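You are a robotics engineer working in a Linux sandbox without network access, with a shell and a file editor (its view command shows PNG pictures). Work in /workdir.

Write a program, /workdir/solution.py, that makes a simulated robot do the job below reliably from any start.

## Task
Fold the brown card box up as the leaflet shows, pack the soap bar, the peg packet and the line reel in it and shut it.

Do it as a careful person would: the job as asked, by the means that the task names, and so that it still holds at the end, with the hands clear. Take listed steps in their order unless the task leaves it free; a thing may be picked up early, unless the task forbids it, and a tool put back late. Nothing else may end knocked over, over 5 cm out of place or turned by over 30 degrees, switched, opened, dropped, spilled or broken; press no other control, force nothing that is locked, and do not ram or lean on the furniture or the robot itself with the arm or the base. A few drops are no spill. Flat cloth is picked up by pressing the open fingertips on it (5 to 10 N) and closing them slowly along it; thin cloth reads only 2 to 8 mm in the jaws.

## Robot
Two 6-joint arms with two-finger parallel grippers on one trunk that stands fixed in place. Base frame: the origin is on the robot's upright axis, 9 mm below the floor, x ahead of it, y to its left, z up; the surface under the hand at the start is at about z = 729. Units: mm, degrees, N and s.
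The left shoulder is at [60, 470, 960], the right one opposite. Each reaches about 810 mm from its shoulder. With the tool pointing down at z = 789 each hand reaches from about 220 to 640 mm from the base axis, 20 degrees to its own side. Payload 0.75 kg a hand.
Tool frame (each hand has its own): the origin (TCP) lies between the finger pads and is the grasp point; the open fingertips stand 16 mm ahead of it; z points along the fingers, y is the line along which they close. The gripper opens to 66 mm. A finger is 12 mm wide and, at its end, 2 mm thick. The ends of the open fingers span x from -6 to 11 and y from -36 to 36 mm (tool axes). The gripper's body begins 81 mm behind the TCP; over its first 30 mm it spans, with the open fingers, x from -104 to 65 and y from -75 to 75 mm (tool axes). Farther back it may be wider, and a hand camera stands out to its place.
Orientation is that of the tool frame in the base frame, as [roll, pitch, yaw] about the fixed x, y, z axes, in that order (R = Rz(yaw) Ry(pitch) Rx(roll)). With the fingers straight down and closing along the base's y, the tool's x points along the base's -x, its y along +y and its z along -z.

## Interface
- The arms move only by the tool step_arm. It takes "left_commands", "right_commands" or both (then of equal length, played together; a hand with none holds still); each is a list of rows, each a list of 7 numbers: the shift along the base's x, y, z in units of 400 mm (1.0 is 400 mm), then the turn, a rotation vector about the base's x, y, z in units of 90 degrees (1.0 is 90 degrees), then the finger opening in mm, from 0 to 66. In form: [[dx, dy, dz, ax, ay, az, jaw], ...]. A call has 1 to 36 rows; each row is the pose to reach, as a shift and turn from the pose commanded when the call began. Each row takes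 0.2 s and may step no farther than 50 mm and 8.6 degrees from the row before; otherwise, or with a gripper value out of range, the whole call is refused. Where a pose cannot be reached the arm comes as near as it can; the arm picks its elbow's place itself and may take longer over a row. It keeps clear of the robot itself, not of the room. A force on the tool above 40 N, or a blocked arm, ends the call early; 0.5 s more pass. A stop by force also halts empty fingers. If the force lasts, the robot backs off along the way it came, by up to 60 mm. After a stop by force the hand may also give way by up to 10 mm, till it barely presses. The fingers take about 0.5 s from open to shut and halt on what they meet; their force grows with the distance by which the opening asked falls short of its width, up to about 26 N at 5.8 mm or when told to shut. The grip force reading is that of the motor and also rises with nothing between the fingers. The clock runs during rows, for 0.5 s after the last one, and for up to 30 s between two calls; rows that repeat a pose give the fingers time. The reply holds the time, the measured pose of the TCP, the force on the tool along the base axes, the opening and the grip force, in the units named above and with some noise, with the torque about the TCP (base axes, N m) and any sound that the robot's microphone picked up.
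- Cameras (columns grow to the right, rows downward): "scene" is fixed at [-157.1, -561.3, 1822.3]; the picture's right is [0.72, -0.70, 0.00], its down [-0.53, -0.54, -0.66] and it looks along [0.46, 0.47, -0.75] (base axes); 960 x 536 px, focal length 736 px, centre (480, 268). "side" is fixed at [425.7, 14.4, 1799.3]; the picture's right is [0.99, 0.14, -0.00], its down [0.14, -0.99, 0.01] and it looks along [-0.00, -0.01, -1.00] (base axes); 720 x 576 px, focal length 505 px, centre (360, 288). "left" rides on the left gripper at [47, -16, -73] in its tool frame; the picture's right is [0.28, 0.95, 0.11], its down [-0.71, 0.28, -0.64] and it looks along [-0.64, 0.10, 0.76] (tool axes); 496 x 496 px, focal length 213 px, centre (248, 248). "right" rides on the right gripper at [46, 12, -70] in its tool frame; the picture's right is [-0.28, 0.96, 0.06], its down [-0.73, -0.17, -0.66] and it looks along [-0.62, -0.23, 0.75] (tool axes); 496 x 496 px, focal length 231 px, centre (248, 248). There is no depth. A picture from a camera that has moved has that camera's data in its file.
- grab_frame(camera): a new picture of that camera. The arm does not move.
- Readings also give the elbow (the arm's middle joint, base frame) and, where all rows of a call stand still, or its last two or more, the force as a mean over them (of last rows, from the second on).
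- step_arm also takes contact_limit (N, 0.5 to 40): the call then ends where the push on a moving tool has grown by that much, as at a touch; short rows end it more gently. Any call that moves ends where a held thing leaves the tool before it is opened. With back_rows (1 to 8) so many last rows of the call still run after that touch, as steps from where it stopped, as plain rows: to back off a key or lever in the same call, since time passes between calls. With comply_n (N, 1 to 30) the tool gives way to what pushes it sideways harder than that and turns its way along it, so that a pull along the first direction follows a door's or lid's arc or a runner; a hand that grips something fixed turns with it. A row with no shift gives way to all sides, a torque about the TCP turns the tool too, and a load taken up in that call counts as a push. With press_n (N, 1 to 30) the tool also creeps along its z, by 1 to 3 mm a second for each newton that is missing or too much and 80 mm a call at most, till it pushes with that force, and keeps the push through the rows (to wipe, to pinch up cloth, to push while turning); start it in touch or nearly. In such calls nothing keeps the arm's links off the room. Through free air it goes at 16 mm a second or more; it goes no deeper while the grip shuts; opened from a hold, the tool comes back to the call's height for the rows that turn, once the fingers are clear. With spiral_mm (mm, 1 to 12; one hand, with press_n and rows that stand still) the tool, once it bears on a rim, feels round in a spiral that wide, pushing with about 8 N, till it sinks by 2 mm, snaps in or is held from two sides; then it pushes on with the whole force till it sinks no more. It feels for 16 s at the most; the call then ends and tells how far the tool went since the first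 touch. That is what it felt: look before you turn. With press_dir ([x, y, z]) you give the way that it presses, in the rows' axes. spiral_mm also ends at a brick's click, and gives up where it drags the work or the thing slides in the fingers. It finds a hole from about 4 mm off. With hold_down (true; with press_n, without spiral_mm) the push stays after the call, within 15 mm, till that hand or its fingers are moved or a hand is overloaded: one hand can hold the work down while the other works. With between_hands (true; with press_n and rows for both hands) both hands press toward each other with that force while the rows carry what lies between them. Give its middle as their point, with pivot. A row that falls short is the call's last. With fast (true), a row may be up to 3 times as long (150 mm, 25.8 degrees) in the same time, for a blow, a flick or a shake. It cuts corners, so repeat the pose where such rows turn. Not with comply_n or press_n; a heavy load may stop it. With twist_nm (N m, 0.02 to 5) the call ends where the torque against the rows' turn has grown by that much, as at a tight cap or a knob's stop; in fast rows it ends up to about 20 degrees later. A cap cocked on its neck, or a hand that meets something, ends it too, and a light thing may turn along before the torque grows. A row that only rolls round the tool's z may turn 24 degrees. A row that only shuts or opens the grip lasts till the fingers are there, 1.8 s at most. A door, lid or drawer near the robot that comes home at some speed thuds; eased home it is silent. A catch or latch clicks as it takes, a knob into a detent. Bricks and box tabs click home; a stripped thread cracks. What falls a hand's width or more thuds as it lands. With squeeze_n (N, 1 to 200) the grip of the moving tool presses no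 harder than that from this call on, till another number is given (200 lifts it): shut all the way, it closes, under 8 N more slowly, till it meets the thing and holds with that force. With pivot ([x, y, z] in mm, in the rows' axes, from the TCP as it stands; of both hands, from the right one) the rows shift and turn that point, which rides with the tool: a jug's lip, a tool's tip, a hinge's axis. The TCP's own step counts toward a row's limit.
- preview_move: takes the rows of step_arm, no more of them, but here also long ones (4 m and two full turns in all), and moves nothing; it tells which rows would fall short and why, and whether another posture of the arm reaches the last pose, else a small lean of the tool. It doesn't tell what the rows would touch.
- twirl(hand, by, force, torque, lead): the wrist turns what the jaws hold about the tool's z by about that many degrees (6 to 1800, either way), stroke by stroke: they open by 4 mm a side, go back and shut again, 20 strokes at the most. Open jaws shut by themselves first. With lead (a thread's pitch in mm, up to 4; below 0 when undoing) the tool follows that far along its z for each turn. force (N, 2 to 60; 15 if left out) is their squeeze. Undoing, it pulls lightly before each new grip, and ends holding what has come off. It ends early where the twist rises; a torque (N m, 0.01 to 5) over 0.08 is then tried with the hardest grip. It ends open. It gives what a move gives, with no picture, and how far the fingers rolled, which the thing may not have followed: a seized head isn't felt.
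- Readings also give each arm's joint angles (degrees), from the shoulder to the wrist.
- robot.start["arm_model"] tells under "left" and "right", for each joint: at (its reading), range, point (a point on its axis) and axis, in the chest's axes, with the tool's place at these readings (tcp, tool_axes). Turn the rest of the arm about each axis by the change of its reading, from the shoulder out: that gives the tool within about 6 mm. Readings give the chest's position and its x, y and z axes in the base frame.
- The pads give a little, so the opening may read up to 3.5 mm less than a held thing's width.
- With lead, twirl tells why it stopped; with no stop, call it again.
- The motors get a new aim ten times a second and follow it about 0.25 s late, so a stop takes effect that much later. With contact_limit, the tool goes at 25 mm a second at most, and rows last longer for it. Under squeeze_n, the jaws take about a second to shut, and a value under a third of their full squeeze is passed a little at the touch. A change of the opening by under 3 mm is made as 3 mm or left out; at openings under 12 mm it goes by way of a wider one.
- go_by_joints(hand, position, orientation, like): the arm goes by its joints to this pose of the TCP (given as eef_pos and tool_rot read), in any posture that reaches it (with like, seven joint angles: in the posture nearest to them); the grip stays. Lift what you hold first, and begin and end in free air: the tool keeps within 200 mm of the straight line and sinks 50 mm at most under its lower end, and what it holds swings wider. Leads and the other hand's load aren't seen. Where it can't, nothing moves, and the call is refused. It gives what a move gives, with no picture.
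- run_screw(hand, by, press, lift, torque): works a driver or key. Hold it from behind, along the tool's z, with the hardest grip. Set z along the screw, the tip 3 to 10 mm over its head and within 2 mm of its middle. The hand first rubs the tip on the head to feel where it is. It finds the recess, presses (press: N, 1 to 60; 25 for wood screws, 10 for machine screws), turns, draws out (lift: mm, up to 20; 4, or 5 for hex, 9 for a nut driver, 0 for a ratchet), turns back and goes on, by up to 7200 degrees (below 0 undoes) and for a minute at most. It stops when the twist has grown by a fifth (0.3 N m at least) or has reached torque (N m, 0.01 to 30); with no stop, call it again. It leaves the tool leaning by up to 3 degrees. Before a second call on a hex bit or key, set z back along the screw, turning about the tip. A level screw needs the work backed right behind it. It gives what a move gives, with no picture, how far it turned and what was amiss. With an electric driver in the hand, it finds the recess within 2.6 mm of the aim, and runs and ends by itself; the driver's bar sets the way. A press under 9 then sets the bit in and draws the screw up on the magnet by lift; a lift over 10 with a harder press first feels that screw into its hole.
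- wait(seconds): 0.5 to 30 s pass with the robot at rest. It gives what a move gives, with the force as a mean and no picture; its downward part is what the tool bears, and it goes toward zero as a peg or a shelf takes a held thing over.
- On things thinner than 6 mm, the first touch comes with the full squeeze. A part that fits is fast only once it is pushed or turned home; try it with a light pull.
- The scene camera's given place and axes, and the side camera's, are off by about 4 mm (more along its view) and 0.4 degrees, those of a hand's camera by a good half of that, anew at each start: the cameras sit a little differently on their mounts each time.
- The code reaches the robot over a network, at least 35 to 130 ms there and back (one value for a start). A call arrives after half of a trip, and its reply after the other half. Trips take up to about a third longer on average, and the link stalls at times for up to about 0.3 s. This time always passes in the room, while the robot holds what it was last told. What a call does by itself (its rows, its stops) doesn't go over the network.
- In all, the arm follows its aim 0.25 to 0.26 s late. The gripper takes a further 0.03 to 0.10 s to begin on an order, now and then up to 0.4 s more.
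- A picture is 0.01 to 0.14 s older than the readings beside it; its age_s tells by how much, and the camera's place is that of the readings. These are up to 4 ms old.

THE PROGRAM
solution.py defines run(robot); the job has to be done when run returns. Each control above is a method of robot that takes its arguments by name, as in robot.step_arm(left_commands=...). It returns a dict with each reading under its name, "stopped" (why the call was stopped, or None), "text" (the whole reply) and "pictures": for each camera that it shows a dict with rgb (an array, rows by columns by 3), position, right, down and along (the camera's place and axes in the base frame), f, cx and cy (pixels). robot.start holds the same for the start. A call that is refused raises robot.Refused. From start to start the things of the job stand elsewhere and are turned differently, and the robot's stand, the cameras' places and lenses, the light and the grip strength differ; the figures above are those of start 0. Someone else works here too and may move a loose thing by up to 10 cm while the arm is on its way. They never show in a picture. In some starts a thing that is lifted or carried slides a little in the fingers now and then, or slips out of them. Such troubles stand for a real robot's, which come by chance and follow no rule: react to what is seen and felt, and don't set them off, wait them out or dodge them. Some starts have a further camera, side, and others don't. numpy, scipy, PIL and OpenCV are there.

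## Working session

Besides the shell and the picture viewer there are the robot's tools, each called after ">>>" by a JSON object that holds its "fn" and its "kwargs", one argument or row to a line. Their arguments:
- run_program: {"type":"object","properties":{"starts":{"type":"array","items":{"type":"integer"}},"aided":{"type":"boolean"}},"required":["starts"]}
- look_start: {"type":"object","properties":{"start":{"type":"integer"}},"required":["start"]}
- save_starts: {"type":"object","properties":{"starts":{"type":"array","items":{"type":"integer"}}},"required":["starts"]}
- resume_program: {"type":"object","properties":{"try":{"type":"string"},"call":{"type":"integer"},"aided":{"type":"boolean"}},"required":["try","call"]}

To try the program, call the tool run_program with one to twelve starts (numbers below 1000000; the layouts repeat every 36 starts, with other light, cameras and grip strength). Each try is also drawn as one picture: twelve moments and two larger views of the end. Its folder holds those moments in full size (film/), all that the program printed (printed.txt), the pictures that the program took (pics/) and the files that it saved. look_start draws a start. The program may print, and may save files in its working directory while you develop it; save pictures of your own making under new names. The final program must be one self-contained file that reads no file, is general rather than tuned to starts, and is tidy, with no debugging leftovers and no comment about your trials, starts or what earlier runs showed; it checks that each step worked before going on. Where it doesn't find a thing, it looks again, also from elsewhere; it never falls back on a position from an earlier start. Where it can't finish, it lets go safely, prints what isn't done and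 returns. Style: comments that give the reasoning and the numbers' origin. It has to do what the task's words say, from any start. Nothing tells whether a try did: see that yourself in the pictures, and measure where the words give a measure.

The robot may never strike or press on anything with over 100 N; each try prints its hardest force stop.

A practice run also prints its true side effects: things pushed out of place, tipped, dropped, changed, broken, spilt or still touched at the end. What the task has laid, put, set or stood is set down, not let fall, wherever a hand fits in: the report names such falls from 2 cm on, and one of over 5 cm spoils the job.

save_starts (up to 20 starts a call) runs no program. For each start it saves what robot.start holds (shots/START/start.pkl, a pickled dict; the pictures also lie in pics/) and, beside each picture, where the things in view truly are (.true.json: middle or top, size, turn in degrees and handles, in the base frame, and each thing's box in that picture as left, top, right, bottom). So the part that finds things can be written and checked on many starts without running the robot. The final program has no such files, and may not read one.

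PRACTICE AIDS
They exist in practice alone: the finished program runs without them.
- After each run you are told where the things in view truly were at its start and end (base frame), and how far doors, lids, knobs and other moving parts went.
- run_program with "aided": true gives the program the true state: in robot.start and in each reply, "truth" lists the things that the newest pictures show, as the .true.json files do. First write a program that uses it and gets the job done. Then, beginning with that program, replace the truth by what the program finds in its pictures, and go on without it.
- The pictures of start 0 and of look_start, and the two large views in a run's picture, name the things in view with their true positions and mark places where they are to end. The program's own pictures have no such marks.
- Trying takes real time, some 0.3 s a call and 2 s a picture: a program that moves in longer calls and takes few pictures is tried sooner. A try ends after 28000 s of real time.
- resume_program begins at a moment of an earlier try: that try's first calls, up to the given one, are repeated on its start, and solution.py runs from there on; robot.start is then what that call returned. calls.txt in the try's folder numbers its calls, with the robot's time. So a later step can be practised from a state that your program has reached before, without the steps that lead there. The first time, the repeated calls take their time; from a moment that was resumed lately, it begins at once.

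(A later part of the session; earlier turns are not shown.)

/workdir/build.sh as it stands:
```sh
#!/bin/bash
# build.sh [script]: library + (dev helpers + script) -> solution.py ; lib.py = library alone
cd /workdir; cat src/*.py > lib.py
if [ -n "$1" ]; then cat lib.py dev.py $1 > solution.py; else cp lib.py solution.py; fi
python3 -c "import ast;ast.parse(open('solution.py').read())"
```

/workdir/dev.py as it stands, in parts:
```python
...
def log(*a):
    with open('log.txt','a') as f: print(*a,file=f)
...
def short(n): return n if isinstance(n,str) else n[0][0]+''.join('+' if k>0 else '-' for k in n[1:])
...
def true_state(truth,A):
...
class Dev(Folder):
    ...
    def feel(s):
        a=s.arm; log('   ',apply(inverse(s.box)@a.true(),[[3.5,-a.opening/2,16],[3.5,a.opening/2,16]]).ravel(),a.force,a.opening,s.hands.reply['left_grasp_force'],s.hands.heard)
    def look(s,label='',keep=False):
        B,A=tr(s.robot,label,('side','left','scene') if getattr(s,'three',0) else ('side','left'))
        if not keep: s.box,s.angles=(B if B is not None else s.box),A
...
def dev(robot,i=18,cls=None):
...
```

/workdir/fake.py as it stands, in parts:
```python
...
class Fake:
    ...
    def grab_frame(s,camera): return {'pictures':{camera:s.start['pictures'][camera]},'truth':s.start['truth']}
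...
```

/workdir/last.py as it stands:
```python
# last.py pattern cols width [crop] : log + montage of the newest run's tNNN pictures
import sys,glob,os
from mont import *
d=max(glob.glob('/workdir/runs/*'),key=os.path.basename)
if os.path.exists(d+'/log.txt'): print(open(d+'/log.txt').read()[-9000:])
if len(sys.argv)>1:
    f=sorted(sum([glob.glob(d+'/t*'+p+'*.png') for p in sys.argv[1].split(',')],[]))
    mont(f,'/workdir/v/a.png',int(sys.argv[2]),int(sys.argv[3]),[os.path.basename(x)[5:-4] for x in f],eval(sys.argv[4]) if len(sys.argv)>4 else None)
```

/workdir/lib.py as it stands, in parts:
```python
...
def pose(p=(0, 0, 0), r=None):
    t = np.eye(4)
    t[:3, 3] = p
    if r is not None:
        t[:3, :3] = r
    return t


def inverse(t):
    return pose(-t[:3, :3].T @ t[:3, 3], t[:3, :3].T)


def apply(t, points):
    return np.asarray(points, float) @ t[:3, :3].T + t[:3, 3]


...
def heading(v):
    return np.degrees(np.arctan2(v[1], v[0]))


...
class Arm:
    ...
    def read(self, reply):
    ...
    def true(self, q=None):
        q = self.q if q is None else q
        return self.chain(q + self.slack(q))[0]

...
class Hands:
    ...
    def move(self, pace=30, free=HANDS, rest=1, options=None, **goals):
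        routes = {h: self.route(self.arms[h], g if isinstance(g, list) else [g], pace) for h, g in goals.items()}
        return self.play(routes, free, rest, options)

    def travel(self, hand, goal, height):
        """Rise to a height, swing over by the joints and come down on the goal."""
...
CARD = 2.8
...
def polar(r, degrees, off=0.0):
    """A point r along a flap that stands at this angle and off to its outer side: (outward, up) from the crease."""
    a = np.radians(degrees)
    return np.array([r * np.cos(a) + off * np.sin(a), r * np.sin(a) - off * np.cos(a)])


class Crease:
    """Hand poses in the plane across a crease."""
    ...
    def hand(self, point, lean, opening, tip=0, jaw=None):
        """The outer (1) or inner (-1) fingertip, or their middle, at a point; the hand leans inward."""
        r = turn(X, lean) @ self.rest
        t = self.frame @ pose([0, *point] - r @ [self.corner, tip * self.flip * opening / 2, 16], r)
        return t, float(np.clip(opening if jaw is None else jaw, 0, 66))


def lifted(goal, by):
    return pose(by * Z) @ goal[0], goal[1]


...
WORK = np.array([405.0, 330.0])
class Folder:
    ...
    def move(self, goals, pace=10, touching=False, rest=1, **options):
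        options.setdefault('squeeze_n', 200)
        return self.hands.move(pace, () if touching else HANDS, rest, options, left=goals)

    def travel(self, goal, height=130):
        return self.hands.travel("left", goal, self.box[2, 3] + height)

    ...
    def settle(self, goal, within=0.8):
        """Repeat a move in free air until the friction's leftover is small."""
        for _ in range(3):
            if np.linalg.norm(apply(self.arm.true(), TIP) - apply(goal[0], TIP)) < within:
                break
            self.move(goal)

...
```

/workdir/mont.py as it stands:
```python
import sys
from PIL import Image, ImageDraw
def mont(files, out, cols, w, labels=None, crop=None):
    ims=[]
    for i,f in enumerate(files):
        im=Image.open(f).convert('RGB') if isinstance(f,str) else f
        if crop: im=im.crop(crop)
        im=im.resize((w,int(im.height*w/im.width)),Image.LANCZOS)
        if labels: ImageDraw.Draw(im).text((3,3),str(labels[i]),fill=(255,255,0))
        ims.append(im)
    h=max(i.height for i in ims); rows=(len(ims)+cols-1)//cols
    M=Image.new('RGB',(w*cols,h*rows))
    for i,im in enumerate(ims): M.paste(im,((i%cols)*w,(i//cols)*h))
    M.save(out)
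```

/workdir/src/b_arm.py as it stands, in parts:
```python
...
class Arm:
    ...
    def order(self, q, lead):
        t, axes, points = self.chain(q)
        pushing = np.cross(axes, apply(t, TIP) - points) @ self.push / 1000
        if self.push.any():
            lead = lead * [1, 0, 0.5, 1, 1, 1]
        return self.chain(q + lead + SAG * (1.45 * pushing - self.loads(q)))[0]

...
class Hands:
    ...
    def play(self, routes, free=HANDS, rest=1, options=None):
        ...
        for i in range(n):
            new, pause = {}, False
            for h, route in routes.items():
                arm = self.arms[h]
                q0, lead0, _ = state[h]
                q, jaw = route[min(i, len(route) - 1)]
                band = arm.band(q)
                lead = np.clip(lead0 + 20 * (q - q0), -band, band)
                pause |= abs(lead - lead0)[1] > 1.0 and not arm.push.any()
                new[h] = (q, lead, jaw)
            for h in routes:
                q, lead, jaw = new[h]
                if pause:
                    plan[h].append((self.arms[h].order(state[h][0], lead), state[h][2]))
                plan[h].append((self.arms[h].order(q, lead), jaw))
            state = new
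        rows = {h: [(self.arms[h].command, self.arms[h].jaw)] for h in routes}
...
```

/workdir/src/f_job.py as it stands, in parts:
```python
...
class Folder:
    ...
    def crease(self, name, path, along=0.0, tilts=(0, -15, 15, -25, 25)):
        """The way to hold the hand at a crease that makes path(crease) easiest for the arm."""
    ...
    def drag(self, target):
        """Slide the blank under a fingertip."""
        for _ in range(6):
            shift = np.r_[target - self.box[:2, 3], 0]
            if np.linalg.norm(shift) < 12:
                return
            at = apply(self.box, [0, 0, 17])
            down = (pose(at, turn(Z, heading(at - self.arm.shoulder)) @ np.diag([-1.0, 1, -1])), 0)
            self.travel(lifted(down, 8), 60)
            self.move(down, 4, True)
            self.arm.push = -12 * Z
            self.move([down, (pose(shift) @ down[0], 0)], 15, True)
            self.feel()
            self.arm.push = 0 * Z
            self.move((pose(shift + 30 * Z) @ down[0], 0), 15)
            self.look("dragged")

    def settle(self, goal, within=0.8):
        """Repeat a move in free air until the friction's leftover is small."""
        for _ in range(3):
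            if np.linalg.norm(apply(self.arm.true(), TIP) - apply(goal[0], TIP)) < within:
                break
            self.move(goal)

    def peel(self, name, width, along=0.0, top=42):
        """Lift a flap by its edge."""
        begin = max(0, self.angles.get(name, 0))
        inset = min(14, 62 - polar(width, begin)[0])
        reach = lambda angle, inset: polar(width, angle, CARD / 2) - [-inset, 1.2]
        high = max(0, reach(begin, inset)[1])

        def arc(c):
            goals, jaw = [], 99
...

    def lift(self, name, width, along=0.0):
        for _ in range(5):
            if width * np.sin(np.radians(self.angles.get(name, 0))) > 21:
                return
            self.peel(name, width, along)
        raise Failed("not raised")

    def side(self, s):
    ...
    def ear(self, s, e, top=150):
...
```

```bash
cd /workdir && python3 last.py
```

```text
resumed 22_80_58_153 [ 22.1  80.1  57.7 152.8]
12 begin [408.  340.3 720. ] yaw -7.5 tilt 0 
  # crease ('side', -1) 4.9 (-15, -1)
    [-151.1    3.9    0.1  -85.8    5.4    2.9] [-4.4  3.2 21.8] 65.3 0.0 
  # [57.1, 57.1, 57.1, 54.1, 54.1, 54.1, 51.1, 51.1, 51.1]
    [-131.     2.8   37.1  -89.8    3.1    3.8] [-14.    5.5  26.5] 53.0 4.6 
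21 peeled [408.4 339.5 719.8] yaw -7.8 tilt 0 s-=46.2
24 free [411.  339.5 719.8] yaw -7.7 tilt 0 s-=19.5
  # crease ('side', 1) 5.2 (25, 1)
    [ 86.4   4.3   3.6 152.4   4.1   1.2] [-1.7 -1.7 23.6] 66.0 0.3 
  # [57.1, 57.1, 57.1, 54.1, 54.1, 54.1, 51.1, 51.1, 51.1]
    [ 95.1   3.3   8.1 141.4   3.   19.3] [-8.3  3.7  2.7] 47.6 0.0 
33 peeled [409.3 339.6 719.7] yaw -7.8 tilt 0 s-=19.5 s+=1.3
36 free [409.3 339.6 719.7] yaw -7.8 tilt 0 s-=19.5 s+=1.3
  # crease ('wing', -1) 3.3 (15, 1)
    [ -77.9  235.5    3.1 -139.1  236.     0.6] [ 0.5  3.2 17.9] 61.2 0.0 
  # [52.0, 52.0, 52.0, 49.0, 49.0, 49.0, 46.0, 46.0, 43.0]
    [ -81.6  236.5    3.8 -115.9  236.5   31.1] [-12.8  -4.   19.9] 43.9 0.1 
46 peeled [409.8 340.3 719.7] yaw -7.8 tilt 0 s-=19.5 s+=1.3
49 free [411.  339.7 719.6] yaw -8.2 tilt 0 s-=19.5 s+=1.3
  # crease ('wing', 1) 3.2 (-15, -1)
    [141.1 235.4   1.1  78.9 235.    3.3] [-1.1 -1.  15.8] 62.2 0.0 
  # [52.0, 52.0, 52.0, 49.0, 49.0, 49.0, 46.0, 46.0, 43.0]
    [117.2 235.9  31.7  83.9 236.2   3.8] [ 2.1 -0.4 19.7] 43.5 0.1 
56 peeled [412.2 340.3 719.7] yaw -8.7 tilt 0 s-=19.5 s+=1.3
59 free [411.  339.9 719.7] yaw -8.1 tilt 0 s-=19.5 s+=1.3
  # crease flap 0.4 (0, 1)
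    [ -0.  294.6   1.8  -0.2 355.4  -0.9] [ 6.1  4.  19.4] 60.9 0.3 
  # [51.5, 51.5, 51.5, 48.5, 48.5, 48.5, 45.5, 45.5, 42.5]
    [ -0.6 299.4   2.8  -1.1 342.   13.6] [-5.1 -2.   2.3] 43.9 0.1 
68 peeled [411.2 336.8 719.7] yaw -7.9 tilt 0 flap=3.4 s-=19.5 s+=1.3
71 free [411.2 336.8 719.7] yaw -7.9 tilt 0 flap=3.4 s-=19.5 s+=1.3
  # crease inner 0.3 (0, -1)
    [   0.5 -200.1   -1.1    0.6 -134.2    1.4] [ 5.8 -5.6 16.7] 66.0 0.1 
  # [57.1, 57.1, 57.1, 54.1, 54.1, 54.1, 51.1, 51.1, 48.1]
    [  -0.9 -177.1   32.4   -0.4 -140.7    3. ] [ 0.8 -4.7 11.1] 46.9 0.0 
80 peeled [411.3 340.  719.7] yaw -8.5 tilt 0 flap=3.4? s-=19.4 s+=1.4
83 free [411.5 343.3 719.7] yaw -8.5 tilt 0 flap=3.4? s-=19.4 s+=1.4
```

```bash
cd /workdir && head -32 runs/028_start18/log.txt; cat x/e3.py; head -40 runs/017_start18/log.txt
```

```text
resumed 22_80_58_153 [ 22.1  80.1  57.7 152.8]
12 begin [408.  340.3 720. ] yaw -7.5 tilt 0 
  # crease ('side', -1) 5.1 (-15, -1)
    [-149.8    3.8   -0.1  -83.9    4.4    2.7] [-1.9  3.3 17.1] 66.0 0.0 
    [-147.1    3.3   -0.1  -86.7    3.9    2.5] [-2.2  2.1 19.4] 60.5 13.2 
    [-147.1    2.6    4.9  -88.6    2.9    2.9] [-4.4  2.9 13.6] 58.5 6.5 
22 peeled [408.1 340.2 719.8] yaw -7.4 tilt 0 s-=5.7
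    [-143.3    2.8   14.6  -88.4    3.1    3.2] [-6.   3.5 13.3] 56.1 0.0 
25 peeled [408.1 340.2 720. ] yaw -7.4 tilt 0 
    [-139.6    2.8   23.8  -88.1    2.7    3.4] [-8.1  2.9 17.9] 55.4 0.0 
28 peeled [408.1 340.2 720. ] yaw -7.4 tilt 0 
31 free [409.1 340.3 719.9] yaw -7.4 tilt 0 
  # crease ('side', -1) 4.9 (-15, -1)
    [-149.9    5.1    0.1  -85.4    5.8    2.7] [-5.9  1.3 21.4] 64.6 0.1 
    [-147.2    5.1    0.2  -86.4    5.9    2.8] [-4.6  2.9 24.4] 60.9 12.9 
    [-147.3    4.5    4.9  -87.8    5.     3. ] [-4.4  5.  13.4] 59.5 8.1 
41 peeled [409.  340.2 719.9] yaw -7.5 tilt 0 s-=5.3
    [-143.9    4.8   14.5  -88.2    5.1    3.1] [-5.   4.9 14.9] 56.8 0.0 
44 peeled [409.  340.  719.9] yaw -7.5 tilt 0 
    [-139.1    4.7   23.7  -87.6    4.8    3.3] [-8.4  5.2 20.7] 55.4 0.1 
47 peeled [409.  340.  719.9] yaw -7.5 tilt 0 
50 free [409.1 340.  719.9] yaw -7.4 tilt 0 
  # crease ('side', -1) 4.9 (-15, -1)
    [-151.3    5.1    0.5  -86.4    5.9    2.9] [-8.2  2.7 24.4] 64.9 0.0 
    [-147.4    4.8    0.5  -87.7    5.6    2.9] [-5.7  2.  22.6] 59.8 9.7 
    [-147.5    4.3    5.1  -88.7    4.9    3. ] [-4.8  4.9 15.9] 58.8 7.5 
60 peeled [408.9 339.7 719.9] yaw -7.5 tilt 0 s-=5.2
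    [-143.7    4.1   14.5  -88.8    4.6    3.2] [-5.3  6.1 16.9] 56.1 0.0 
63 peeled [408.9 339.6 719.9] yaw -7.5 tilt 0 
    [-139.8    4.5   23.9  -88.3    4.7    3.4] [-8.7  5.4 19.3] 55.4 0.0 
66 peeled [408.9 339.6 719.9] yaw -7.5 tilt 0 
69 free [409.6 339.5 719.9] yaw -7.4 tilt 0 
def run(robot):
    H=Hands(robot); L,R=H.left,H.right
    for h in HANDS: H.arms[h].error[:6]=OFFS[18][h]
    B=pose([392,46,720],turn(Z,-3.7))
    D=lambda u,v,z:(B@hand([u,v,z],-Z,X),0)
    H.move(left=D(0,60,40)); H.move(pace=8,left=D(0,60,5)); H.move(pace=3,free=(),left=D(0,60,1))
    L.push=-12*Z; H.move(pace=3,free=(),left=D(0,60,1)); H.move(pace=10,free=(),left=D(45,140,1)); log(L.force)
    L.push=0*Z; H.move(left=D(45,140,40)); B,_=tr(robot,'dragged',('side',))
    def P(z,t,g=66,u=-84.5): return (B@hand([u,0,z],turn(Y,-t)@-Z,X,(3.5,g/2,16)),g)
    tips=lambda:apply(inverse(B)@L.true(),[[3.5,-L.opening/2,16],[3.5,L.opening/2,16]]).ravel()
    st=lambda:log('   ',tips(),L.force,L.opening,H.reply['left_grasp_force'])
    H.move(left=P(40,2))
    for F,g,phi in ((15,59,-15),(20,58,-30)):
        H.move(pace=8,left=P(5,2)); st()
        H.move(pace=3,free=(),left=P(1,2)); st()
        L.push=-F*Z; H.move(pace=3,free=(),left=P(1,2),rest=2); st()
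        H.move(pace=3,free=(),left=P(1,2,g),rest=2); st()
        tr(robot,'pinched',('side','left'))
        H.move(pace=15,free=(),left=[P(1,2+phi*f,g-3*f) for f in (.25,.5,.75,1)],rest=2); st()
        tr(robot,'lifted',('side','left'))
        L.push=0*Z; H.move(pace=8,left=[P(1,2+phi),P(10,2+phi,u=-94),P(40,2+phi,u=-100)]); st()
        B,_=tr(robot,'free',('side','left'))
        H.move(left=P(40,2))
[ 5.1 -6.3  2.7]
dragged [424.1  93.4 720. ] yaw -3.6 tilt 0 
    [-150.5    0.3    2.   -84.6    0.7    4.3] [-5.3  6.6  3.4] 66.0 0.1
    [-150.4   -0.3   -1.2  -84.4    0.1    1. ] [ 0.9 -3.2  7.8] 66.0 0.0
    [-150.    -0.3   -1.4  -84.4    0.1    0.9] [ 0.1 -1.8 17.9] 65.6 0.2
    [-147.1   -0.4   -1.1  -84.5   -0.1    0.8] [-7.8  8.4 17.6] 62.6 9.9
pinched [423.9  93.4 719.9] yaw -3.6 tilt 0 
    [-143.7   -0.7   14.7  -85.5   -0.6    1.2] [-11.    9.7  19. ] 59.8 7.7
lifted [424.9  93.2 720. ] yaw -3.5 tilt 0 s-=18.4
    [-163.8    0.6   54.5  -99.5    0.6   39.6] [ 6.2 -8.2 -5.4] 66.0 0.1
free [429.2  92.9 719.9] yaw -3.1 tilt 0 s-=3.3
    [-149.4   -0.6    1.6  -83.4   -0.6    4.3] [-1.9  4.2  4.3] 66.0 0.0
    [-150.2   -0.    -0.9  -84.2    0.     1.2] [-6.4  8.8  6. ] 66.0 0.0
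    [-149.5   -0.1   -1.1  -84.     0.1    1.2] [-5.2  6.8 19.1] 65.6 0.0
    [-147.1    0.    -0.8  -84.5    0.     1.1] [-6.6  6.6 19.8] 62.6 16.6
pinched [429.   92.8 719.8] yaw -3.1 tilt 0 s-=3.7
    [-135.6   -1.    28.2  -85.8   -1.     1.7] [-11.8  11.3  22.5] 56.4 1.0
lifted [431.7  92.6 719.9] yaw -2.9 tilt 0 s-=36.9
    [-159.1    0.4   70.  -100.8    0.3   39. ] [ 9.2 -9.6 -5. ] 66.0 0.0
free [433.6  92.3 719.9] yaw -2.7 tilt 0 s-=14.0
```

```bash
cd /workdir
cat > x/g1.py <<'E'
def run(robot):
    J=dev(robot); J.look('begin'); A=J.arm
    if J.fake: J.box=pose([*WORK,720])
    def ang(n):
        T=J.robot.grab_frame(camera='left')['truth']; a={}; true_state(T,a); return a.get(n)
    def st(c):
        t=apply(inverse(c.frame)@A.true(),[[c.corner,s*c.flip*A.opening/2,16] for s in (-1,1)])
        return f"in {t[0,1]:.1f},{t[0,2]:.1f} out {t[1,1]:.1f},{t[1,2]:.1f} F {A.force} o {A.opening} g {J.hands.reply['left_grasp_force']}"
    for name,width,along,tilt,flip in ((('wing',-1),42.9,15,15,1),('flap',42.4,0,0,1)):
      for mode in ('steps','n8','n14','p3','p4.5'):
        c=Crease(J.box,J.angles,name,along,tilt,flip); inset=14; span=width+inset
        down=c.hand([-inset,.8],-2.1,span+5,-1)
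        J.travel(lifted(down,5),25); J.settle(lifted(down,4)); J.move(down,4,True,0); A.push=-15*Z; J.move([down]*2,4,True,0)
        log(short(name),mode,'span',span,st(c))
        H=lambda lean,jaw:c.hand([-inset,.8],lean,span-.5,-1,jaw)
        if mode=='steps':
            for d in (2,5.1,8.2,11.3):
                J.move([H(-2.3,span-d)],20,True,1); log('   ',d,st(c))
        else:
            jaw,n=(0,float(mode[1:])) if mode[0]=='n' else (span-float(mode[1:]),200)
            J.move([H(-2.3,jaw)],20,True,3,squeeze_n=n); log('    shut',st(c))
            for l in (2,6):
                J.move([H(l,jaw)],20,True,0,squeeze_n=n); log('   ',l,st(c),ang(name))
        A.push=0*Z; J.move([c.hand([-inset,4],3,66,-1)]*2+[c.hand([-inset,20],0,66,-1)]); J.look()
E
./build.sh x/g1.py && python3 fake.py 18
```

```text
18 ok 82 104
```

>>> {"fn": "resume_program", "kwargs": {
  "try": "027_start18",
  "call": 12,
  "aided": true
}}

```text
start 18: the program ran to its end; ended at 141 s after 128 calls; force stops 0; side effects: none; picture: runs/030_start18/film.png
truly, at the start (base frame, mm): brown card box middle [392.0, 46.0, 720.0], turned -4.0 degrees; soap bar middle [319.0, -212.0, 734.0], turned 91.0 degrees; brown card box inside top [392.0, 48.0, 721.0], turned -4.0 degrees; peg packet middle [422.0, -238.0, 734.0], turned -42.0 degrees; line reel middle [489.0, -291.0, 734.0], turned 123.0 degrees; small white tray middle [406.0, -248.0, 725.0], turned -103.0 degrees; brown card box inner wall middle [381.0, -126.0, 720.0], turned to -0.0 degrees (shut 90.0, open 0.0); brown card box left side middle [270.0, 54.0, 720.0], turned to 0.0 degrees (shut 90.0, open 0.0); brown card box wall top middle [382.0, -97.0, 720.0], turned to -0.0 degrees (shut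 90.0, open 0.0); brown card box back wall middle [399.0, 161.0, 720.0], turned to -0.0 degrees (shut 90.0, open 0.0); brown card box left back ear middle [278.0, 168.0, 720.0], turned to 0.0 degrees (shut 90.0, open 0.0); brown card box front wall middle [384.0, -69.0, 720.0], turned to -0.0 degrees (shut 90.0, open 0.0); brown card box left front ear middle [263.0, -61.0, 720.0], turned to -0.0 degrees (shut 90.0, open 0.0); brown card box right side middle [514.0, 38.0, 720.0], turned to 0.0 degrees (shut 90.0, open 0.0); brown card box right front ear middle [506.0, -77.0, 720.0], turned to -0.0 degrees (shut 90.0, open 0.0); brown card box right back ear middle [521.0, 152.0, 720.0], turned to 0.0 degrees (shut 90.0, open 0.0)
truly, at the end (base frame, mm): brown card box middle [422.0, 304.0, 720.0], turned -14.0 degrees; soap bar middle [319.0, -212.0, 734.0], turned 91.0 degrees; brown card box inside top [422.0, 306.0, 721.0], turned -14.0 degrees; peg packet middle [422.0, -238.0, 734.0], turned -42.0 degrees; line reel middle [489.0, -291.0, 734.0], turned 123.0 degrees; brown card box lid flap middle [501.0, 624.0, 720.0], turned to 0.0 degrees (shut 90.0, open 0.0); brown card box lid middle [475.0, 522.0, 720.0], turned to 0.0 degrees (shut 90.0, open 0.0); brown card box right lid wing middle [585.0, 498.0, 720.0], turned to 0.0 degrees (shut 90.0, open 0.0); brown card box left lid wing middle [368.0, 552.0, 720.0], turned to 0.1 degrees (shut 90.0, open 0.0); blue t-shirt middle [696.0, 627.0, 751.0], its own corners (two of the hem, then the upper outer ends) [[690.0, 548.0, 720.0], [692.0, 621.0, 720.0], [801.0, 662.0, 719.0], [613.0, 583.0, 719.0]], the middle of its top edge [730.0, 707.0, 723.0], 20% lying open; brown card box back wall middle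 [449.0, 415.0, 720.0], turned to -0.0 degrees (shut 90.0, open 0.0); brown card box right back ear middle [568.0, 386.0, 720.0], turned to 0.1 degrees (shut 90.0, open 0.0); brown card box left back ear middle [331.0, 444.0, 720.0], turned to 0.0 degrees (shut 90.0, open 0.0); small white tray middle [406.0, -248.0, 725.0], turned -103.0 degrees; brown card box right side middle [541.0, 275.0, 720.0], turned to 0.1 degrees (shut 90.0, open 0.0); brown card box left side middle [303.0, 333.0, 720.0], turned to 0.1 degrees (shut 90.0, open 0.0)
truly, parts that move: brown card box inner wall turns from 90 (shut) to 0 (open) degrees: -0 at the start, -0 to -0 on the way, -0 at the end; brown card box left side turns from 90 (shut) to 0 (open) degrees: 0 at the start, 0 to 0.1 on the way, 0.1 at the end; brown card box wall top turns from 90 (shut) to 0 (open) degrees: -0 at the start, -0 to -0 on the way, -0 at the end; brown card box back wall turns from 90 (shut) to 0 (open) degrees: -0 at the start, -0.1 to -0 on the way, -0 at the end; brown card box left back ear turns from 90 (shut) to 0 (open) degrees: 0 at the start, 0 to 0.1 on the way, 0 at the end; brown card box front wall turns from 90 (shut) to 0 (open) degrees: -0 at the start, -0 to -0 on the way, 0 at the end; brown card box left front ear turns from 90 (shut) to 0 (open) degrees: -0 at the start, -0 to 0.1 on the way, 0 at the end; brown card box right side turns from 90 (shut) to 0 (open) degrees: 0 at the start, 0 to 0.1 on the way, 0.1 at the end
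```

```bash
cd /workdir && python3 last.py
```

```text
resumed 22_80_58_153 [ 22.1  80.1  57.7 152.8]
12 begin [408.  340.3 720. ] yaw -7.5 tilt 0 
w- steps span 56.9 in -13.7,1.6 out 48.1,-0.9 F [ 0.4  2.8 18.3] o 61.9 g 0.1
    2 in -11.7,1.8 out 43.4,-0.6 F [-5.6 -0.6 11.4] o 55.1 g 0.6
    5.1 in -11.0,1.7 out 43.1,-0.5 F [-7.2 -2.  11.1] o 54.1 g 5.9
    8.2 in -8.8,1.8 out 42.1,-0.2 F [-8.6 -2.  12.2] o 51.0 g 6.9
    11.3 in -7.0,1.8 out 40.6,-0.2 F [-7.5 -0.6 13.8] o 47.6 g 8.6
22  [411.  339.6 720. ] yaw -7.9 tilt 0 w-=1.0
w- n8 span 56.9 in -13.2,2.0 out 48.6,-0.4 F [-3.9  1.  10.4] o 61.9 g 0.1
    shut in -12.0,1.6 out 43.0,-0.6 F [-9.2 -3.1 13.5] o 55.1 g 6.3
    2 in -11.7,1.6 out 42.9,3.2 F [-9.1 -4.7 13.6] o 54.7 g 6.3 6.3
    6 in -11.8,1.9 out 42.7,7.2 F [-8.7 -4.2 11.6] o 54.7 g 5.5 11.4
36  [416.5 337.  720. ] yaw -10.2 tilt 0 
w- n14 span 56.9 in -13.8,1.8 out 47.7,-0.6 F [-0.6 -0.8  9.7] o 61.5 g 0.0
    shut in -9.6,1.8 out 41.7,-0.3 F [-8.  -2.1 12.8] o 51.3 g 10.4
    2 in -6.3,1.8 out 41.3,3.6 F [-11.2  -2.5  16.2] o 47.6 g 10.4 5.8
    6 in -3.2,2.1 out 37.1,6.4 F [-11.   -2.5  12.7] o 40.5 g 11.0 8.0
48  [426.6 333.5 720. ] yaw -12.4 tilt 0 
w- p3 span 56.9 in -14.5,1.5 out 46.7,-0.8 F [-1.9  1.  17. ] o 61.2 g 0.1
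    shut in -13.0,1.8 out 43.1,-0.5 F [-8.5 -2.8 14. ] o 56.1 g 5.7
    2 in -12.7,1.9 out 43.0,3.3 F [-9.4 -3.6 12.4] o 55.8 g 5.7 5.3
    6 in -13.0,1.7 out 42.5,7.0 F [-9.  -2.8 11.5] o 55.8 g 5.5 10.1
62  [427.9 333.2 720. ] yaw -12.7 tilt 0 
w- p4.5 span 56.9 in -15.1,1.8 out 46.4,-0.7 F [-4.2 -3.  11.7] o 61.5 g 0.0
    shut in -12.1,1.9 out 42.3,-0.4 F [-9.2 -2.  13.7] o 54.4 g 5.8
    2 in -11.9,1.8 out 42.2,3.4 F [-8.7 -4.  10.9] o 54.1 g 5.5 5.3
    6 in -12.1,1.8 out 41.8,7.0 F [-10.4  -3.5  12.3] o 54.1 g 5.3 10.1
75  [429.9 333.4 720. ] yaw -13.2 tilt 0 
flap steps span 56.4 in -14.2,1.9 out 46.9,-0.3 F [ 0.6 -0.7  9.6] o 61.2 g 1.2
    2 in -12.4,1.4 out 43.0,-0.6 F [ 8.5  4.2 15.9] o 55.4 g 4.0
    5.1 in -12.3,1.4 out 42.7,-0.6 F [ 3.2  2.1 14.3] o 55.1 g 12.9
    8.2 in -8.9,1.6 out 39.6,-0.4 F [ 1.5  1.7 12.1] o 48.6 g 2.5
    11.3 in -7.9,1.5 out 39.7,-0.2 F [ 4.9  3.1 12.4] o 47.6 g 9.3
88  [428.  327.1 720. ] yaw -13.1 tilt 0 
flap n8 span 56.4 in -13.4,1.6 out 47.5,-0.4 F [-1.4  0.9  9. ] o 60.9 g 0.1
    shut in -12.7,1.6 out 41.6,-0.6 F [ 2.   2.8 16.4] o 54.4 g 6.4
    2 in -12.7,1.4 out 41.6,3.0 F [ 5.7  3.9 16.2] o 54.4 g 5.7 5.7
    6 in -12.7,1.8 out 41.1,7.3 F [ 5.5  4.1 15.4] o 54.1 g 6.0 11.0
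102  [423.8 316.1 720. ] yaw -13.7 tilt 0 
flap n14 span 56.4 in -14.0,1.9 out 47.2,-0.4 F [-0.8 -0.4 10.3] o 61.2 g 0.2
    shut in -12.7,1.4 out 42.0,-0.9 F [ 3.7  3.1 14.9] o 54.7 g 11.9
    2 in -12.5,1.6 out 41.9,3.0 F [ 6.5  2.9 15.6] o 54.4 g 11.5 5.2
    6 in -12.2,1.6 out 41.6,7.2 F [ 6.4  3.4 16.2] o 54.1 g 12.2 10.8
114  [422.  307.3 720. ] yaw -13.6 tilt 0 
flap p3 span 56.4 in -13.1,1.4 out 48.0,-0.7 F [ 3.6  2.5 16.9] o 61.2 g 0.4
    shut in -11.5,1.5 out 42.5,-0.6 F [ 4.1  4.3 17.1] o 54.1 g 2.8
    2 in -11.4,1.6 out 42.6,3.4 F [ 6.   4.8 16. ] o 54.1 g 2.3 5.3
    6 in -11.6,1.9 out 41.2,7.3 F [ 6.6  3.2 15.1] o 53.0 g 0.0 0.9
126  [421.8 304.9 720. ] yaw -13.7 tilt 0 flap=0.9
flap p4.5 span 56.4 in -14.3,1.9 out 47.9,-0.4 F [-1.5 -0.4 11.3] o 62.2 g 0.4
    shut in -11.6,1.7 out 42.8,-0.3 F [ 4.4  3.5 14.2] o 54.4 g 7.2
    2 in -11.4,1.5 out 42.7,3.4 F [ 6.2  4.8 15.5] o 54.1 g 6.6 6.3
    6 in -11.3,1.8 out 42.5,7.3 F [ 7.1  4.6 15.1] o 54.1 g 5.9 11.1
138  [422.1 304.  720. ] yaw -13.7 tilt 0 
```

```bash
cd /workdir
python3 - <<'E'
s=open('src/f_job.py').read()
a=s.index('    def peel('); b=s.index('    def lift(')
s=s[:a]+'''    def peel(self, name, width, along=0.0, top=48):
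        """Lift a flap by its edge."""
        begin = max(0, self.angles.get(name, 0))
        inset = min(14, 62 - polar(width, begin)[0])
        reach = lambda angle: polar(width, angle, CARD / 2) - [1.5 - inset, 1.2]
        high = max(0, reach(begin)[1])
        pin = [1.5 - inset, 0.8]

        def arc(c):
            goals = []
            for f in (0, 0.08, 0.21, 0.34, 0.47, 0.6, 0.73, 0.86, 1):
                line = reach(begin + f * top * (1 + inset / width))
                span = np.sqrt(line @ line - high ** 2)
                lean = heading(line) - heading([span, high])
                goals.append(c.hand(pin, lean, span - 0.08 * high - 0.5, -1, 0))
            return goals, lean, span

        c = self.crease(name, lambda c: arc(c)[0], along)
        goals, lean, span = arc(c)
        down = c.hand([-inset, 0.8], -2.1 if high == 0 else 0, min(66, reach(begin)[0] + 7), -1)
        self.travel(lifted(down, 5), 40 + high)
        self.settle(lifted(down, 4))
        self.move(down, 4, True, 0)
        self.arm.push = -15 * Z
        self.move([down, down] + goals[:1] * 4, 20, True, 0, squeeze_n=8)
        self.feel()
        self.move(goals, 20, True, 0, squeeze_n=8)
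        self.feel()
        self.look("peeled", keep=True)
        self.arm.push = 0 * Z
        up = lifted(goals[-1], 5)[0]
        self.move([(up, 0), (up, 66), (up, 66), c.hand(np.add(pin, [0, 25]), lean / 2, 66, -1)], 15, squeeze_n=8)
        self.look("free")

    def scoop(self, c, width, angle, depth=16, lean=0):
        """Take a half raised flap by its edge."""
        goals = []
        for a in np.linspace(angle, 90 + lean, 9):
            slant = np.radians(a - lean)
            opening = depth / np.tan(slant) + CARD / np.sin(slant)
            goals.append((c.hand(polar(width, a, CARD / 2) - polar(depth, 90 + lean), lean, opening, 1, 0), opening))
        wide = c.hand(polar(width, angle) - polar(depth, 90 + lean) + [8, 0], lean, min(66, goals[0][1] + 16), 1)
        goals = [g for g, _ in goals]
        self.travel(lifted(wide, 10), 50)
        self.move([wide], 6)
        for part in (goals[:1] * 3, goals[1:3], goals[3:]):
            self.move(part, 6, True, 0, squeeze_n=8)
            self.feel()
            self.look("scooped", keep=True)

'''+s[b:]
s=s.replace("> 21:","> 17:")
open('src/f_job.py','w').write(s)
E
cat > x/f1.py <<'E'
def run(robot):
    J=dev(robot); J.look('begin')
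    if J.fake:
        J.box=pose([*WORK,720]); J.look=lambda l,keep=False:J.angles.update({('side',s):{'free':27}.get(l,75) for s in (1,-1)})
    J.drag(WORK)
    for s in (-1,1): J.side(s)
    for e in (1,-1):
        for s in (1,-1): J.ear(s,e)
E
./build.sh x/f1.py && python3 fake.py 18
```

```text
18 ok 40 138
```

>>> {"fn": "resume_program", "kwargs": {
  "try": "027_start18",
  "call": 12,
  "aided": true
}}

```text
start 18: the program crashed; ended at 99 s after 61 calls; force stops 0; side effects: none; picture: runs/031_start18/film.png
truly, at the start (base frame, mm): brown card box middle [392.0, 46.0, 720.0], turned -4.0 degrees; soap bar middle [319.0, -212.0, 734.0], turned 91.0 degrees; brown card box inside top [392.0, 48.0, 721.0], turned -4.0 degrees; peg packet middle [422.0, -238.0, 734.0], turned -42.0 degrees; line reel middle [489.0, -291.0, 734.0], turned 123.0 degrees; small white tray middle [406.0, -248.0, 725.0], turned -103.0 degrees; brown card box inner wall middle [381.0, -126.0, 720.0], turned to -0.0 degrees (shut 90.0, open 0.0); brown card box left side middle [270.0, 54.0, 720.0], turned to 0.0 degrees (shut 90.0, open 0.0); brown card box wall top middle [382.0, -97.0, 720.0], turned to -0.0 degrees (shut 90.0, open 0.0); brown card box back wall middle [399.0, 161.0, 720.0], turned to -0.0 degrees (shut 90.0, open 0.0); brown card box left back ear middle [278.0, 168.0, 720.0], turned to 0.0 degrees (shut 90.0, open 0.0); brown card box front wall middle [384.0, -69.0, 720.0], turned to -0.0 degrees (shut 90.0, open 0.0); brown card box left front ear middle [263.0, -61.0, 720.0], turned to -0.0 degrees (shut 90.0, open 0.0); brown card box right side middle [514.0, 38.0, 720.0], turned to 0.0 degrees (shut 90.0, open 0.0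); brown card box right front ear middle [506.0, -77.0, 720.0], turned to -0.0 degrees (shut 90.0, open 0.0); brown card box right back ear middle [521.0, 152.0, 720.0], turned to 0.0 degrees (shut 90.0, open 0.0)
truly, at the end (base frame, mm): brown card box middle [411.0, 338.0, 720.0], turned -8.0 degrees; soap bar middle [319.0, -212.0, 734.0], turned 91.0 degrees; brown card box inside top [412.0, 340.0, 721.0], turned -8.0 degrees; peg packet middle [422.0, -238.0, 734.0], turned -42.0 degrees; line reel middle [489.0, -291.0, 734.0], turned 123.0 degrees; brown card box left side middle [290.0, 354.0, 721.0], turned to 2.9 degrees (shut 90.0, open 0.0); brown card box left front ear middle [275.0, 240.0, 721.0], turned to 0.0 degrees (shut 90.0, open 0.0); brown card box left back ear middle [306.0, 467.0, 721.0], turned to 0.1 degrees (shut 90.0, open 0.0); brown card box front wall middle [396.0, 224.0, 720.0], turned to 0.0 degrees (shut 90.0, open 0.0); brown card box back wall middle [427.0, 452.0, 720.0], turned to -0.0 degrees (shut 90.0, open 0.0); brown card box wall top middle [392.0, 196.0, 720.0], turned to -0.0 degrees (shut 90.0, open 0.0); brown card box inner wall middle [389.0, 167.0, 720.0], turned to -0.0 degrees (shut 90.0, open 0.0); brown card box left lid wing middle [331.0, 578.0, 720.0], turned to 0.0 degrees (shut 90.0, open 0.0); brown card box right side middle [533.0, 322.0, 720.0], turned to 0.1 degrees (shut 90.0, open 0.0); small white tray middle [406.0, -248.0, 725.0], turned -103.0 degrees; brown card box lid middle [441.0, 560.0, 720.0], turned to 0.0 degrees (shut 90.0, open 0.0)
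truly, parts that move: brown card box inner wall turns from 90 (shut) to 0 (open) degrees: -0 at the start, -0 to -0 on the way, -0 at the end; brown card box left side turns from 90 (shut) to 0 (open) degrees: 0 at the start, 0 to 2.9 on the way, 2.9 at the end; brown card box wall top turns from 90 (shut) to 0 (open) degrees: -0 at the start, -0 to -0 on the way, -0 at the end; brown card box back wall turns from 90 (shut) to 0 (open) degrees: -0 at the start, -0 to -0 on the way, -0 at the end; brown card box left back ear turns from 90 (shut) to 0 (open) degrees: 0 at the start, 0 to 0.1 on the way, 0.1 at the end; brown card box front wall turns from 90 (shut) to 0 (open) degrees: -0 at the start, -0 to -0 on the way, 0 at the end; brown card box left front ear turns from 90 (shut) to 0 (open) degrees: -0 at the start, -0 to 0.1 on the way, 0 at the end; brown card box right side turns from 90 (shut) to 0 (open) degrees: 0 at the start, 0 to 0.1 on the way, 0.1 at the end
Traceback (most recent call last):
  File "solution.py", line 819, in run
    for s in (-1,1): J.side(s)
                     ~~~~~~^^^
  File "solution.py", line 704, in side
    self.lift(name, WALL)
    ~~~~~~~~~^^^^^^^^^^^^
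  File "solution.py", line 700, in lift
    raise Failed("not raised")
<run_path>.Failed: not raised
```

```bash
cd /workdir && python3 last.py
```

```text
resumed 22_80_58_153 [ 22.1  80.1  57.7 152.8]
12 begin [408.  340.3 720. ] yaw -7.5 tilt 0 
  # crease ('side', -1) 5.0 (-15, -1)
    [-145.6    3.2    0.2  -88.1    3.5    3. ] [-4.5  0.3 11.8] 57.5 7.9 
    [-111.5    3.4   28.2  -92.7    3.2    8.5] [-7.4  3.8  3. ] 27.2 0.2 
21 peeled [409.7 339.9 719.9] yaw -7.7 tilt 0 
24 free [410.7 339.8 719.9] yaw -7.6 tilt 0 
  # crease ('side', -1) 4.5 (-15, -1)
    [-148.1    4.6    0.6  -87.7    4.8    2.9] [-4.7  3.6 12.7] 60.5 8.4 
    [-112.6    4.1   30.   -89.5    3.8    5.5] [-7.9  4.4  3.5] 33.7 0.0 
33 peeled [410.2 339.4 720. ] yaw -7.7 tilt 0 
36 free [411.9 339.2 720. ] yaw -7.5 tilt 0 
  # crease ('side', -1) 4.6 (-15, -1)
    [-148.2    5.2    0.3  -86.3    5.2    3. ] [-4.   1.6 14. ] 61.9 5.2 
    [-113.8    4.4   30.5  -89.     3.9    4.5] [-6.9  2.3  4.9] 36.0 0.2 
44 peeled [411.2 338.9 720. ] yaw -7.6 tilt 0 
47 free [412.  338.8 720. ] yaw -7.6 tilt 0 
  # crease ('side', -1) 4.6 (-15, -1)
    [-149.5    5.2    0.1  -85.6    5.7    2.9] [-9.1  3.8 20.2] 63.9 8.8 
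    [-114.4    3.6   31.2  -89.     3.3    4.7] [-6.2  3.   6.2] 36.7 0.1 
56 peeled [410.7 338.4 719.8] yaw -7.8 tilt 0 s-=1.4
59 free [411.3 338.5 719.8] yaw -7.7 tilt 0 s-=1.4
  # crease ('side', -1) 3.6 (-15, -1)
    [-147.9    4.     1.4  -87.4    4.3    3.2] [-5.2  4.  14.9] 60.5 7.4 
    [-110.     2.9   27.6  -91.9    2.5    7.7] [-7.2  2.1  4.1] 26.9 0.2 
68 peeled [410.6 338.  719.9] yaw -7.7 tilt 0 s-=2.9
71 free [411.4 337.9 719.9] yaw -7.6 tilt 0 s-=2.9
```

```bash
cd /workdir && python3 - <<'E'
s=open('src/b_arm.py').read()
s=s.replace('''        if self.push.any():
            lead = lead * [1, 0, 0.5, 1, 1, 1]
''','''        lead = np.where(lead * pushing < -0.2, lead / 2, lead)
''')
s=s.replace(" > 1.0 and not arm.push.any()"," > 1.0 and not arm.push.any()")
open('src/b_arm.py','w').write(s)
s=open('src/f_job.py').read()
s=s.replace('''        self.move([down, down] + goals[:1] * 4, 20, True, 0, squeeze_n=8)
        self.feel()
        self.move(goals, 20, True, 0, squeeze_n=8)
        self.feel()
        self.look("peeled", keep=True)
''','''        self.move([down, down, (goals[0][0], reach(begin)[0] - 2)], 20, True, 0)
        self.feel()
        for part in (goals[:1] * 2, goals[1:3], goals[3:6], goals[6:]):
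            self.move(part, 20, True, 0, squeeze_n=8)
            self.feel()
        self.look("peeled", keep=True)
''').replace("self.arm.push = -12 * Z","self.arm.push = -6 * Z").replace("range(5):\n            if width","range(3):\n            if width")
open('src/f_job.py','w').write(s)
s=open('dev.py').read()
s+='''
def run(robot):
    try: main(robot)
    except Failed as e: log('FAILED',e)
'''
open('dev.py','w').write(s)
E
sed -i 's/def run/def main/' x/f1.py; ./build.sh x/f1.py && python3 fake.py 18
```

```text
18 ok 43 140
```

>>> {"fn": "resume_program", "kwargs": {
  "try": "027_start18",
  "call": 12,
  "aided": true
}}

```text
start 18: the program ran to its end; ended at 158 s after 94 calls; force stops 0; side effects: none; picture: runs/032_start18/film.png
truly, at the start (base frame, mm): brown card box middle [392.0, 46.0, 720.0], turned -4.0 degrees; soap bar middle [319.0, -212.0, 734.0], turned 91.0 degrees; brown card box inside top [392.0, 48.0, 721.0], turned -4.0 degrees; peg packet middle [422.0, -238.0, 734.0], turned -42.0 degrees; line reel middle [489.0, -291.0, 734.0], turned 123.0 degrees; small white tray middle [406.0, -248.0, 725.0], turned -103.0 degrees; brown card box inner wall middle [381.0, -126.0, 720.0], turned to -0.0 degrees (shut 90.0, open 0.0); brown card box left side middle [270.0, 54.0, 720.0], turned to 0.0 degrees (shut 90.0, open 0.0); brown card box wall top middle [382.0, -97.0, 720.0], turned to -0.0 degrees (shut 90.0, open 0.0); brown card box back wall middle [399.0, 161.0, 720.0], turned to -0.0 degrees (shut 90.0, open 0.0); brown card box left back ear middle [278.0, 168.0, 720.0], turned to 0.0 degrees (shut 90.0, open 0.0); brown card box front wall middle [384.0, -69.0, 720.0], turned to -0.0 degrees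 (shut 90.0, open 0.0); brown card box left front ear middle [263.0, -61.0, 720.0], turned to -0.0 degrees (shut 90.0, open 0.0); brown card box right side middle [514.0, 38.0, 720.0], turned to 0.0 degrees (shut 90.0, open 0.0); brown card box right front ear middle [506.0, -77.0, 720.0], turned to -0.0 degrees (shut 90.0, open 0.0); brown card box right back ear middle [521.0, 152.0, 720.0], turned to 0.0 degrees (shut 90.0, open 0.0)
truly, at the end (base frame, mm): brown card box middle [446.0, 337.0, 720.0], turned -5.0 degrees; soap bar middle [319.0, -212.0, 734.0], turned 91.0 degrees; brown card box inside top [446.0, 339.0, 721.0], turned -5.0 degrees; peg packet middle [422.0, -238.0, 734.0], turned -42.0 degrees; line reel middle [489.0, -291.0, 734.0], turned 123.0 degrees; brown card box right side middle [568.0, 326.0, 720.0], turned to 0.1 degrees (shut 90.0, open 0.0); brown card box right front ear middle [557.0, 212.0, 720.0], turned to 0.0 degrees (shut 90.0, open 0.0); brown card box right back ear middle [578.0, 440.0, 720.0], turned to 1.0 degrees (shut 90.0, open 0.0); brown card box front wall middle [436.0, 223.0, 720.0], turned to 0.0 degrees (shut 90.0, open 0.0); brown card box back wall middle [457.0, 452.0, 720.0], turned to 0.0 degrees (shut 90.0, open 0.0); brown card box wall top middle [433.0, 194.0, 720.0], turned to -0.0 degrees (shut 90.0, open 0.0); brown card box inner wall middle [430.0, 166.0, 720.0], turned to 0.0 degrees (shut 90.0, open 0.0); brown card box left side middle [327.0, 348.0, 732.0], turned to 27.3 degrees (shut 90.0, open 0.0); brown card box right lid wing middle [579.0, 554.0, 720.0], turned to 0.0 degrees (shut 90.0, open 0.0); small white tray middle [406.0, -248.0, 725.0], turned -103.0 degrees; brown card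 box left front ear middle [317.0, 234.0, 732.0], turned to 0.0 degrees (shut 90.0, open 0.0)
truly, parts that move: brown card box inner wall turns from 90 (shut) to 0 (open) degrees: -0 at the start, -0 to -0 on the way, 0 at the end; brown card box left side turns from 90 (shut) to 0 (open) degrees: 0 at the start, 0 to 58.7 on the way, 27.3 at the end; brown card box wall top turns from 90 (shut) to 0 (open) degrees: -0 at the start, -0 to -0 on the way, -0 at the end; brown card box back wall turns from 90 (shut) to 0 (open) degrees: -0 at the start, -0.1 to 0.1 on the way, 0 at the end; brown card box left back ear turns from 90 (shut) to 0 (open) degrees: 0 at the start, 0 to 0.1 on the way, 0 at the end; brown card box front wall turns from 90 (shut) to 0 (open) degrees: -0 at the start, -0 to 0.4 on the way, 0 at the end; brown card box left front ear turns from 90 (shut) to 0 (open) degrees: -0 at the start, -0 to 0.1 on the way, 0 at the end; brown card box right side turns from 90 (shut) to 0 (open) degrees: 0 at the start, 0 to 12.3 on the way, 0.1 at the end
```

```bash
cd /workdir && python3 last.py
```

```text
resumed 22_80_58_153 [ 22.1  80.1  57.7 152.8]
12 begin [408.  340.3 720. ] yaw -7.5 tilt 0 
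  # crease ('side', -1) 5.0 (-15, -1)
    [-147.6    4.3    0.2  -87.5    5.     2.9] [-6.3  1.8 23.4] 60.2 6.3 
    [-147.5    4.3    0.2  -87.4    5.     2.9] [-4.8  2.  24.1] 60.2 6.2 
    [-146.4    3.9   10.4  -87.1    4.6    2.8] [-10.1   3.6  23.9] 59.8 4.4 
    [-123.7    5.    18.7  -94.6    4.8    4.1] [1.4 0.  9.9] 32.6 0.1 
    [-108.3    4.3   16.5 -100.4    4.3    8. ] [-8.   3.3  4.6] 11.6 0.0 
24 peeled [399.2 340.7 720. ] yaw -8.6 tilt 0 
27 free [400.4 340.7 720. ] yaw -8.6 tilt 0 
  # crease ('side', -1) 5.2 (-25, -1)
    [-147.5    2.2    0.2  -85.7    3.4    3.6] [-6.   1.2 28.6] 61.9 9.8 
    [-147.4    2.1    0.2  -85.6    3.3    3.6] [-5.9  1.1 27.4] 61.9 10.1 
    [-146.2    2.1   10.8  -85.4    3.3    3.9] [-8.2  4.2 25.7] 61.2 7.8 
    [-137.5    1.9   30.5  -84.4    3.1    4.3] [-12.2   5.5  27.3] 59.2 5.1 
    [-121.2    1.6   43.7  -83.6    2.5    4. ] [-9.2  3.4 28.8] 54.7 5.7 
39 peeled [402.1 340.4 719.9] yaw -8.5 tilt 0 s-=58.7
42 free [402.8 343.2 720. ] yaw -9.1 tilt 0 s-=27.3
  # crease ('side', -1) 2.5 (0, -1)
    [-142.7    0.1    4.9 -104.3    0.     5. ] [ 2.3 -0.3  4.6] 38.4 3.5 
47 scooped [401.7 342.9 719.9] yaw -9.3 tilt 0 s-=25.9
    [-132.2    1.4   17.6 -113.2    1.4   17.7] [ 1.4 -0.1 -6. ] 19.0 0.2 
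50 scooped [416.9 343.1 720. ] yaw -8.2 tilt 0 s-=25.9
    [-97.4  -0.5  34.2 -97.4  -0.5  34.2] [-6.2  1.7  2.6] 0.0 0.1 
53 scooped [427.7 342.  720.1] yaw -7.0 tilt 0 s-=27.4
56 over [427.8 341.9 720. ] yaw -7.0 tilt 0 s-=27.4 e++=1.1
59 side [427.7 342.  720.1] yaw -7.0 tilt 0 s-=27.4 e++=1.1?
  # crease ('side', 1) 6.5 (25, 1)
    [ 89.8   2.2   3.3 148.5   1.1   1. ] [ 1.6 -2.6 15.3] 58.8 0.4 
    [ 90.    2.1   3.4 148.    1.1   1.1] [ 8.9 -4.9 14.5] 58.1 7.9 
    [ 91.7   2.2   3.7 140.3   1.6  10.2] [-1.3  0.1 12. ] 49.0 1.4 
    [ 99.3   2.3   4.8 118.4   2.3  14.6] [ 0.3 -1.8  3.1] 21.4 0.1 
    [96.9  4.1  4.3 96.9  4.1  4.3] [ 3.  -1.7  3.8] 0.0 25.9 
71 peeled [436.3 339.9 720. ] yaw -6.2 tilt 0 s-=27.4 e++=1.1
74 free [434.8 340.1 720. ] yaw -6.3 tilt 0 s-=27.4 e++=1.1
  # crease ('side', 1) 6.8 (15, 1)
    [ 87.8   4.4   2.7 148.3   3.8   0.3] [ 4.8 -1.7 16.1] 60.5 8.6 
    [ 87.8   4.4   2.7 148.3   3.8   0.3] [ 5.5 -1.8 15.8] 60.5 8.2 
    [ 87.4   4.3   2.8 147.1   3.8  10.8] [ 8.1 -3.3 14. ] 60.2 7.2 
    [ 91.6   3.6   3.8 128.8   3.6  23. ] [ 0.8 -0.1  7.7] 41.8 0.0 
    [ 94.8   3.6   4.3 105.4   3.7  15.3] [ 7.  -1.4  9.3] 15.3 0.0 
86 peeled [441.9 338.  720. ] yaw -5.6 tilt 0 s-=27.4 e++=1.0
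89 free [441.1 338.4 720. ] yaw -5.7 tilt 0 s-=27.4 e++=1.0
  # crease ('side', 1) 6.2 (15, 1)
    [ 88.    2.7   2.8 148.9   2.3   0.4] [ 8.9 -2.  13.5] 60.9 8.6 
    [ 88.    2.7   2.9 148.9   2.3   0.5] [ 9.2 -2.8 14. ] 60.9 9.0 
    [ 88.    2.9   2.9 147.6   2.5  11.1] [ 9.6 -3.1 13.1] 60.2 7.8 
    [ 95.5   2.7   4.  121.5   2.8  17.2] [ 1.6 -0.9  5.2] 29.2 0.1 
    [95.4  3.5  3.7 95.4  3.5  3.7] [ 4.4 -0.9  7.1] 0.0 0.1 
101 peeled [446.7 337.  720. ] yaw -5.2 tilt 0 s-=27.3 e++=1.0
104 free [446.2 337.4 720. ] yaw -5.3 tilt 0 s-=27.3 e++=1.0
FAILED not raised
```

```bash
cd /workdir && cat >> dev.py <<'E'
def ang(J,n):
    a={}; true_state(J.robot.grab_frame(camera='left')['truth'],a); return a.get(n)
def st(J,c):
    A=J.arm; t=apply(inverse(c.frame)@A.true(),[[c.corner,s*c.flip*A.opening/2,16] for s in (-1,1)])
    return f"in {t[0,1]:.1f},{t[0,2]:.1f} out {t[1,1]:.1f},{t[1,2]:.1f} ({heading(t[1,1:]):.1f}) F {A.force} o {A.opening} g {J.hands.reply['left_grasp_force']}"
E
cat > x/g1.py <<'E'
def main(robot):
    J=dev(robot); J.look('begin'); A=J.arm
    if J.fake: J.box=pose([*WORK,720])
    for name,width,along,tilt,flip in ((('side',1),51.1,0,15,1),(('wing',-1),42.9,15,15,1)):
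        c=Crease(J.box,J.angles,name,along,tilt,flip); inset=11; span=width+inset
        down=c.hand([-inset,.8],-2.1,span+4,-1)
        J.travel(lifted(down,5),25); J.settle(lifted(down,4)); J.move(down,4,True,0); A.push=-15*Z; J.move([down]*2,4,True,0)
        H=lambda lean,jaw:c.hand([1.5-inset,.8],lean,span-2,-1,jaw)
        J.move([H(-2.3,span-3.5)],20,True,1)
        for l in (-2,3,6,8,10,12,14,16,19,22,26,30):
            J.move([H(l,0)],20,True,0,squeeze_n=8); a=ang(J,name); log('   ',l,st(J,c),a,J.hands.reply['left_ft_torque'])
            if A.opening<span-8: break
        A.push=0*Z; J.move([c.hand([-inset,7],l,span-2,-1,0)]+[c.hand([-inset,7],l,66,-1)]*2+[c.hand([-inset,20],0,66,-1)]); J.look()
E
./build.sh x/g1.py && python3 fake.py 18
```

```text
18 ok 15 27
```

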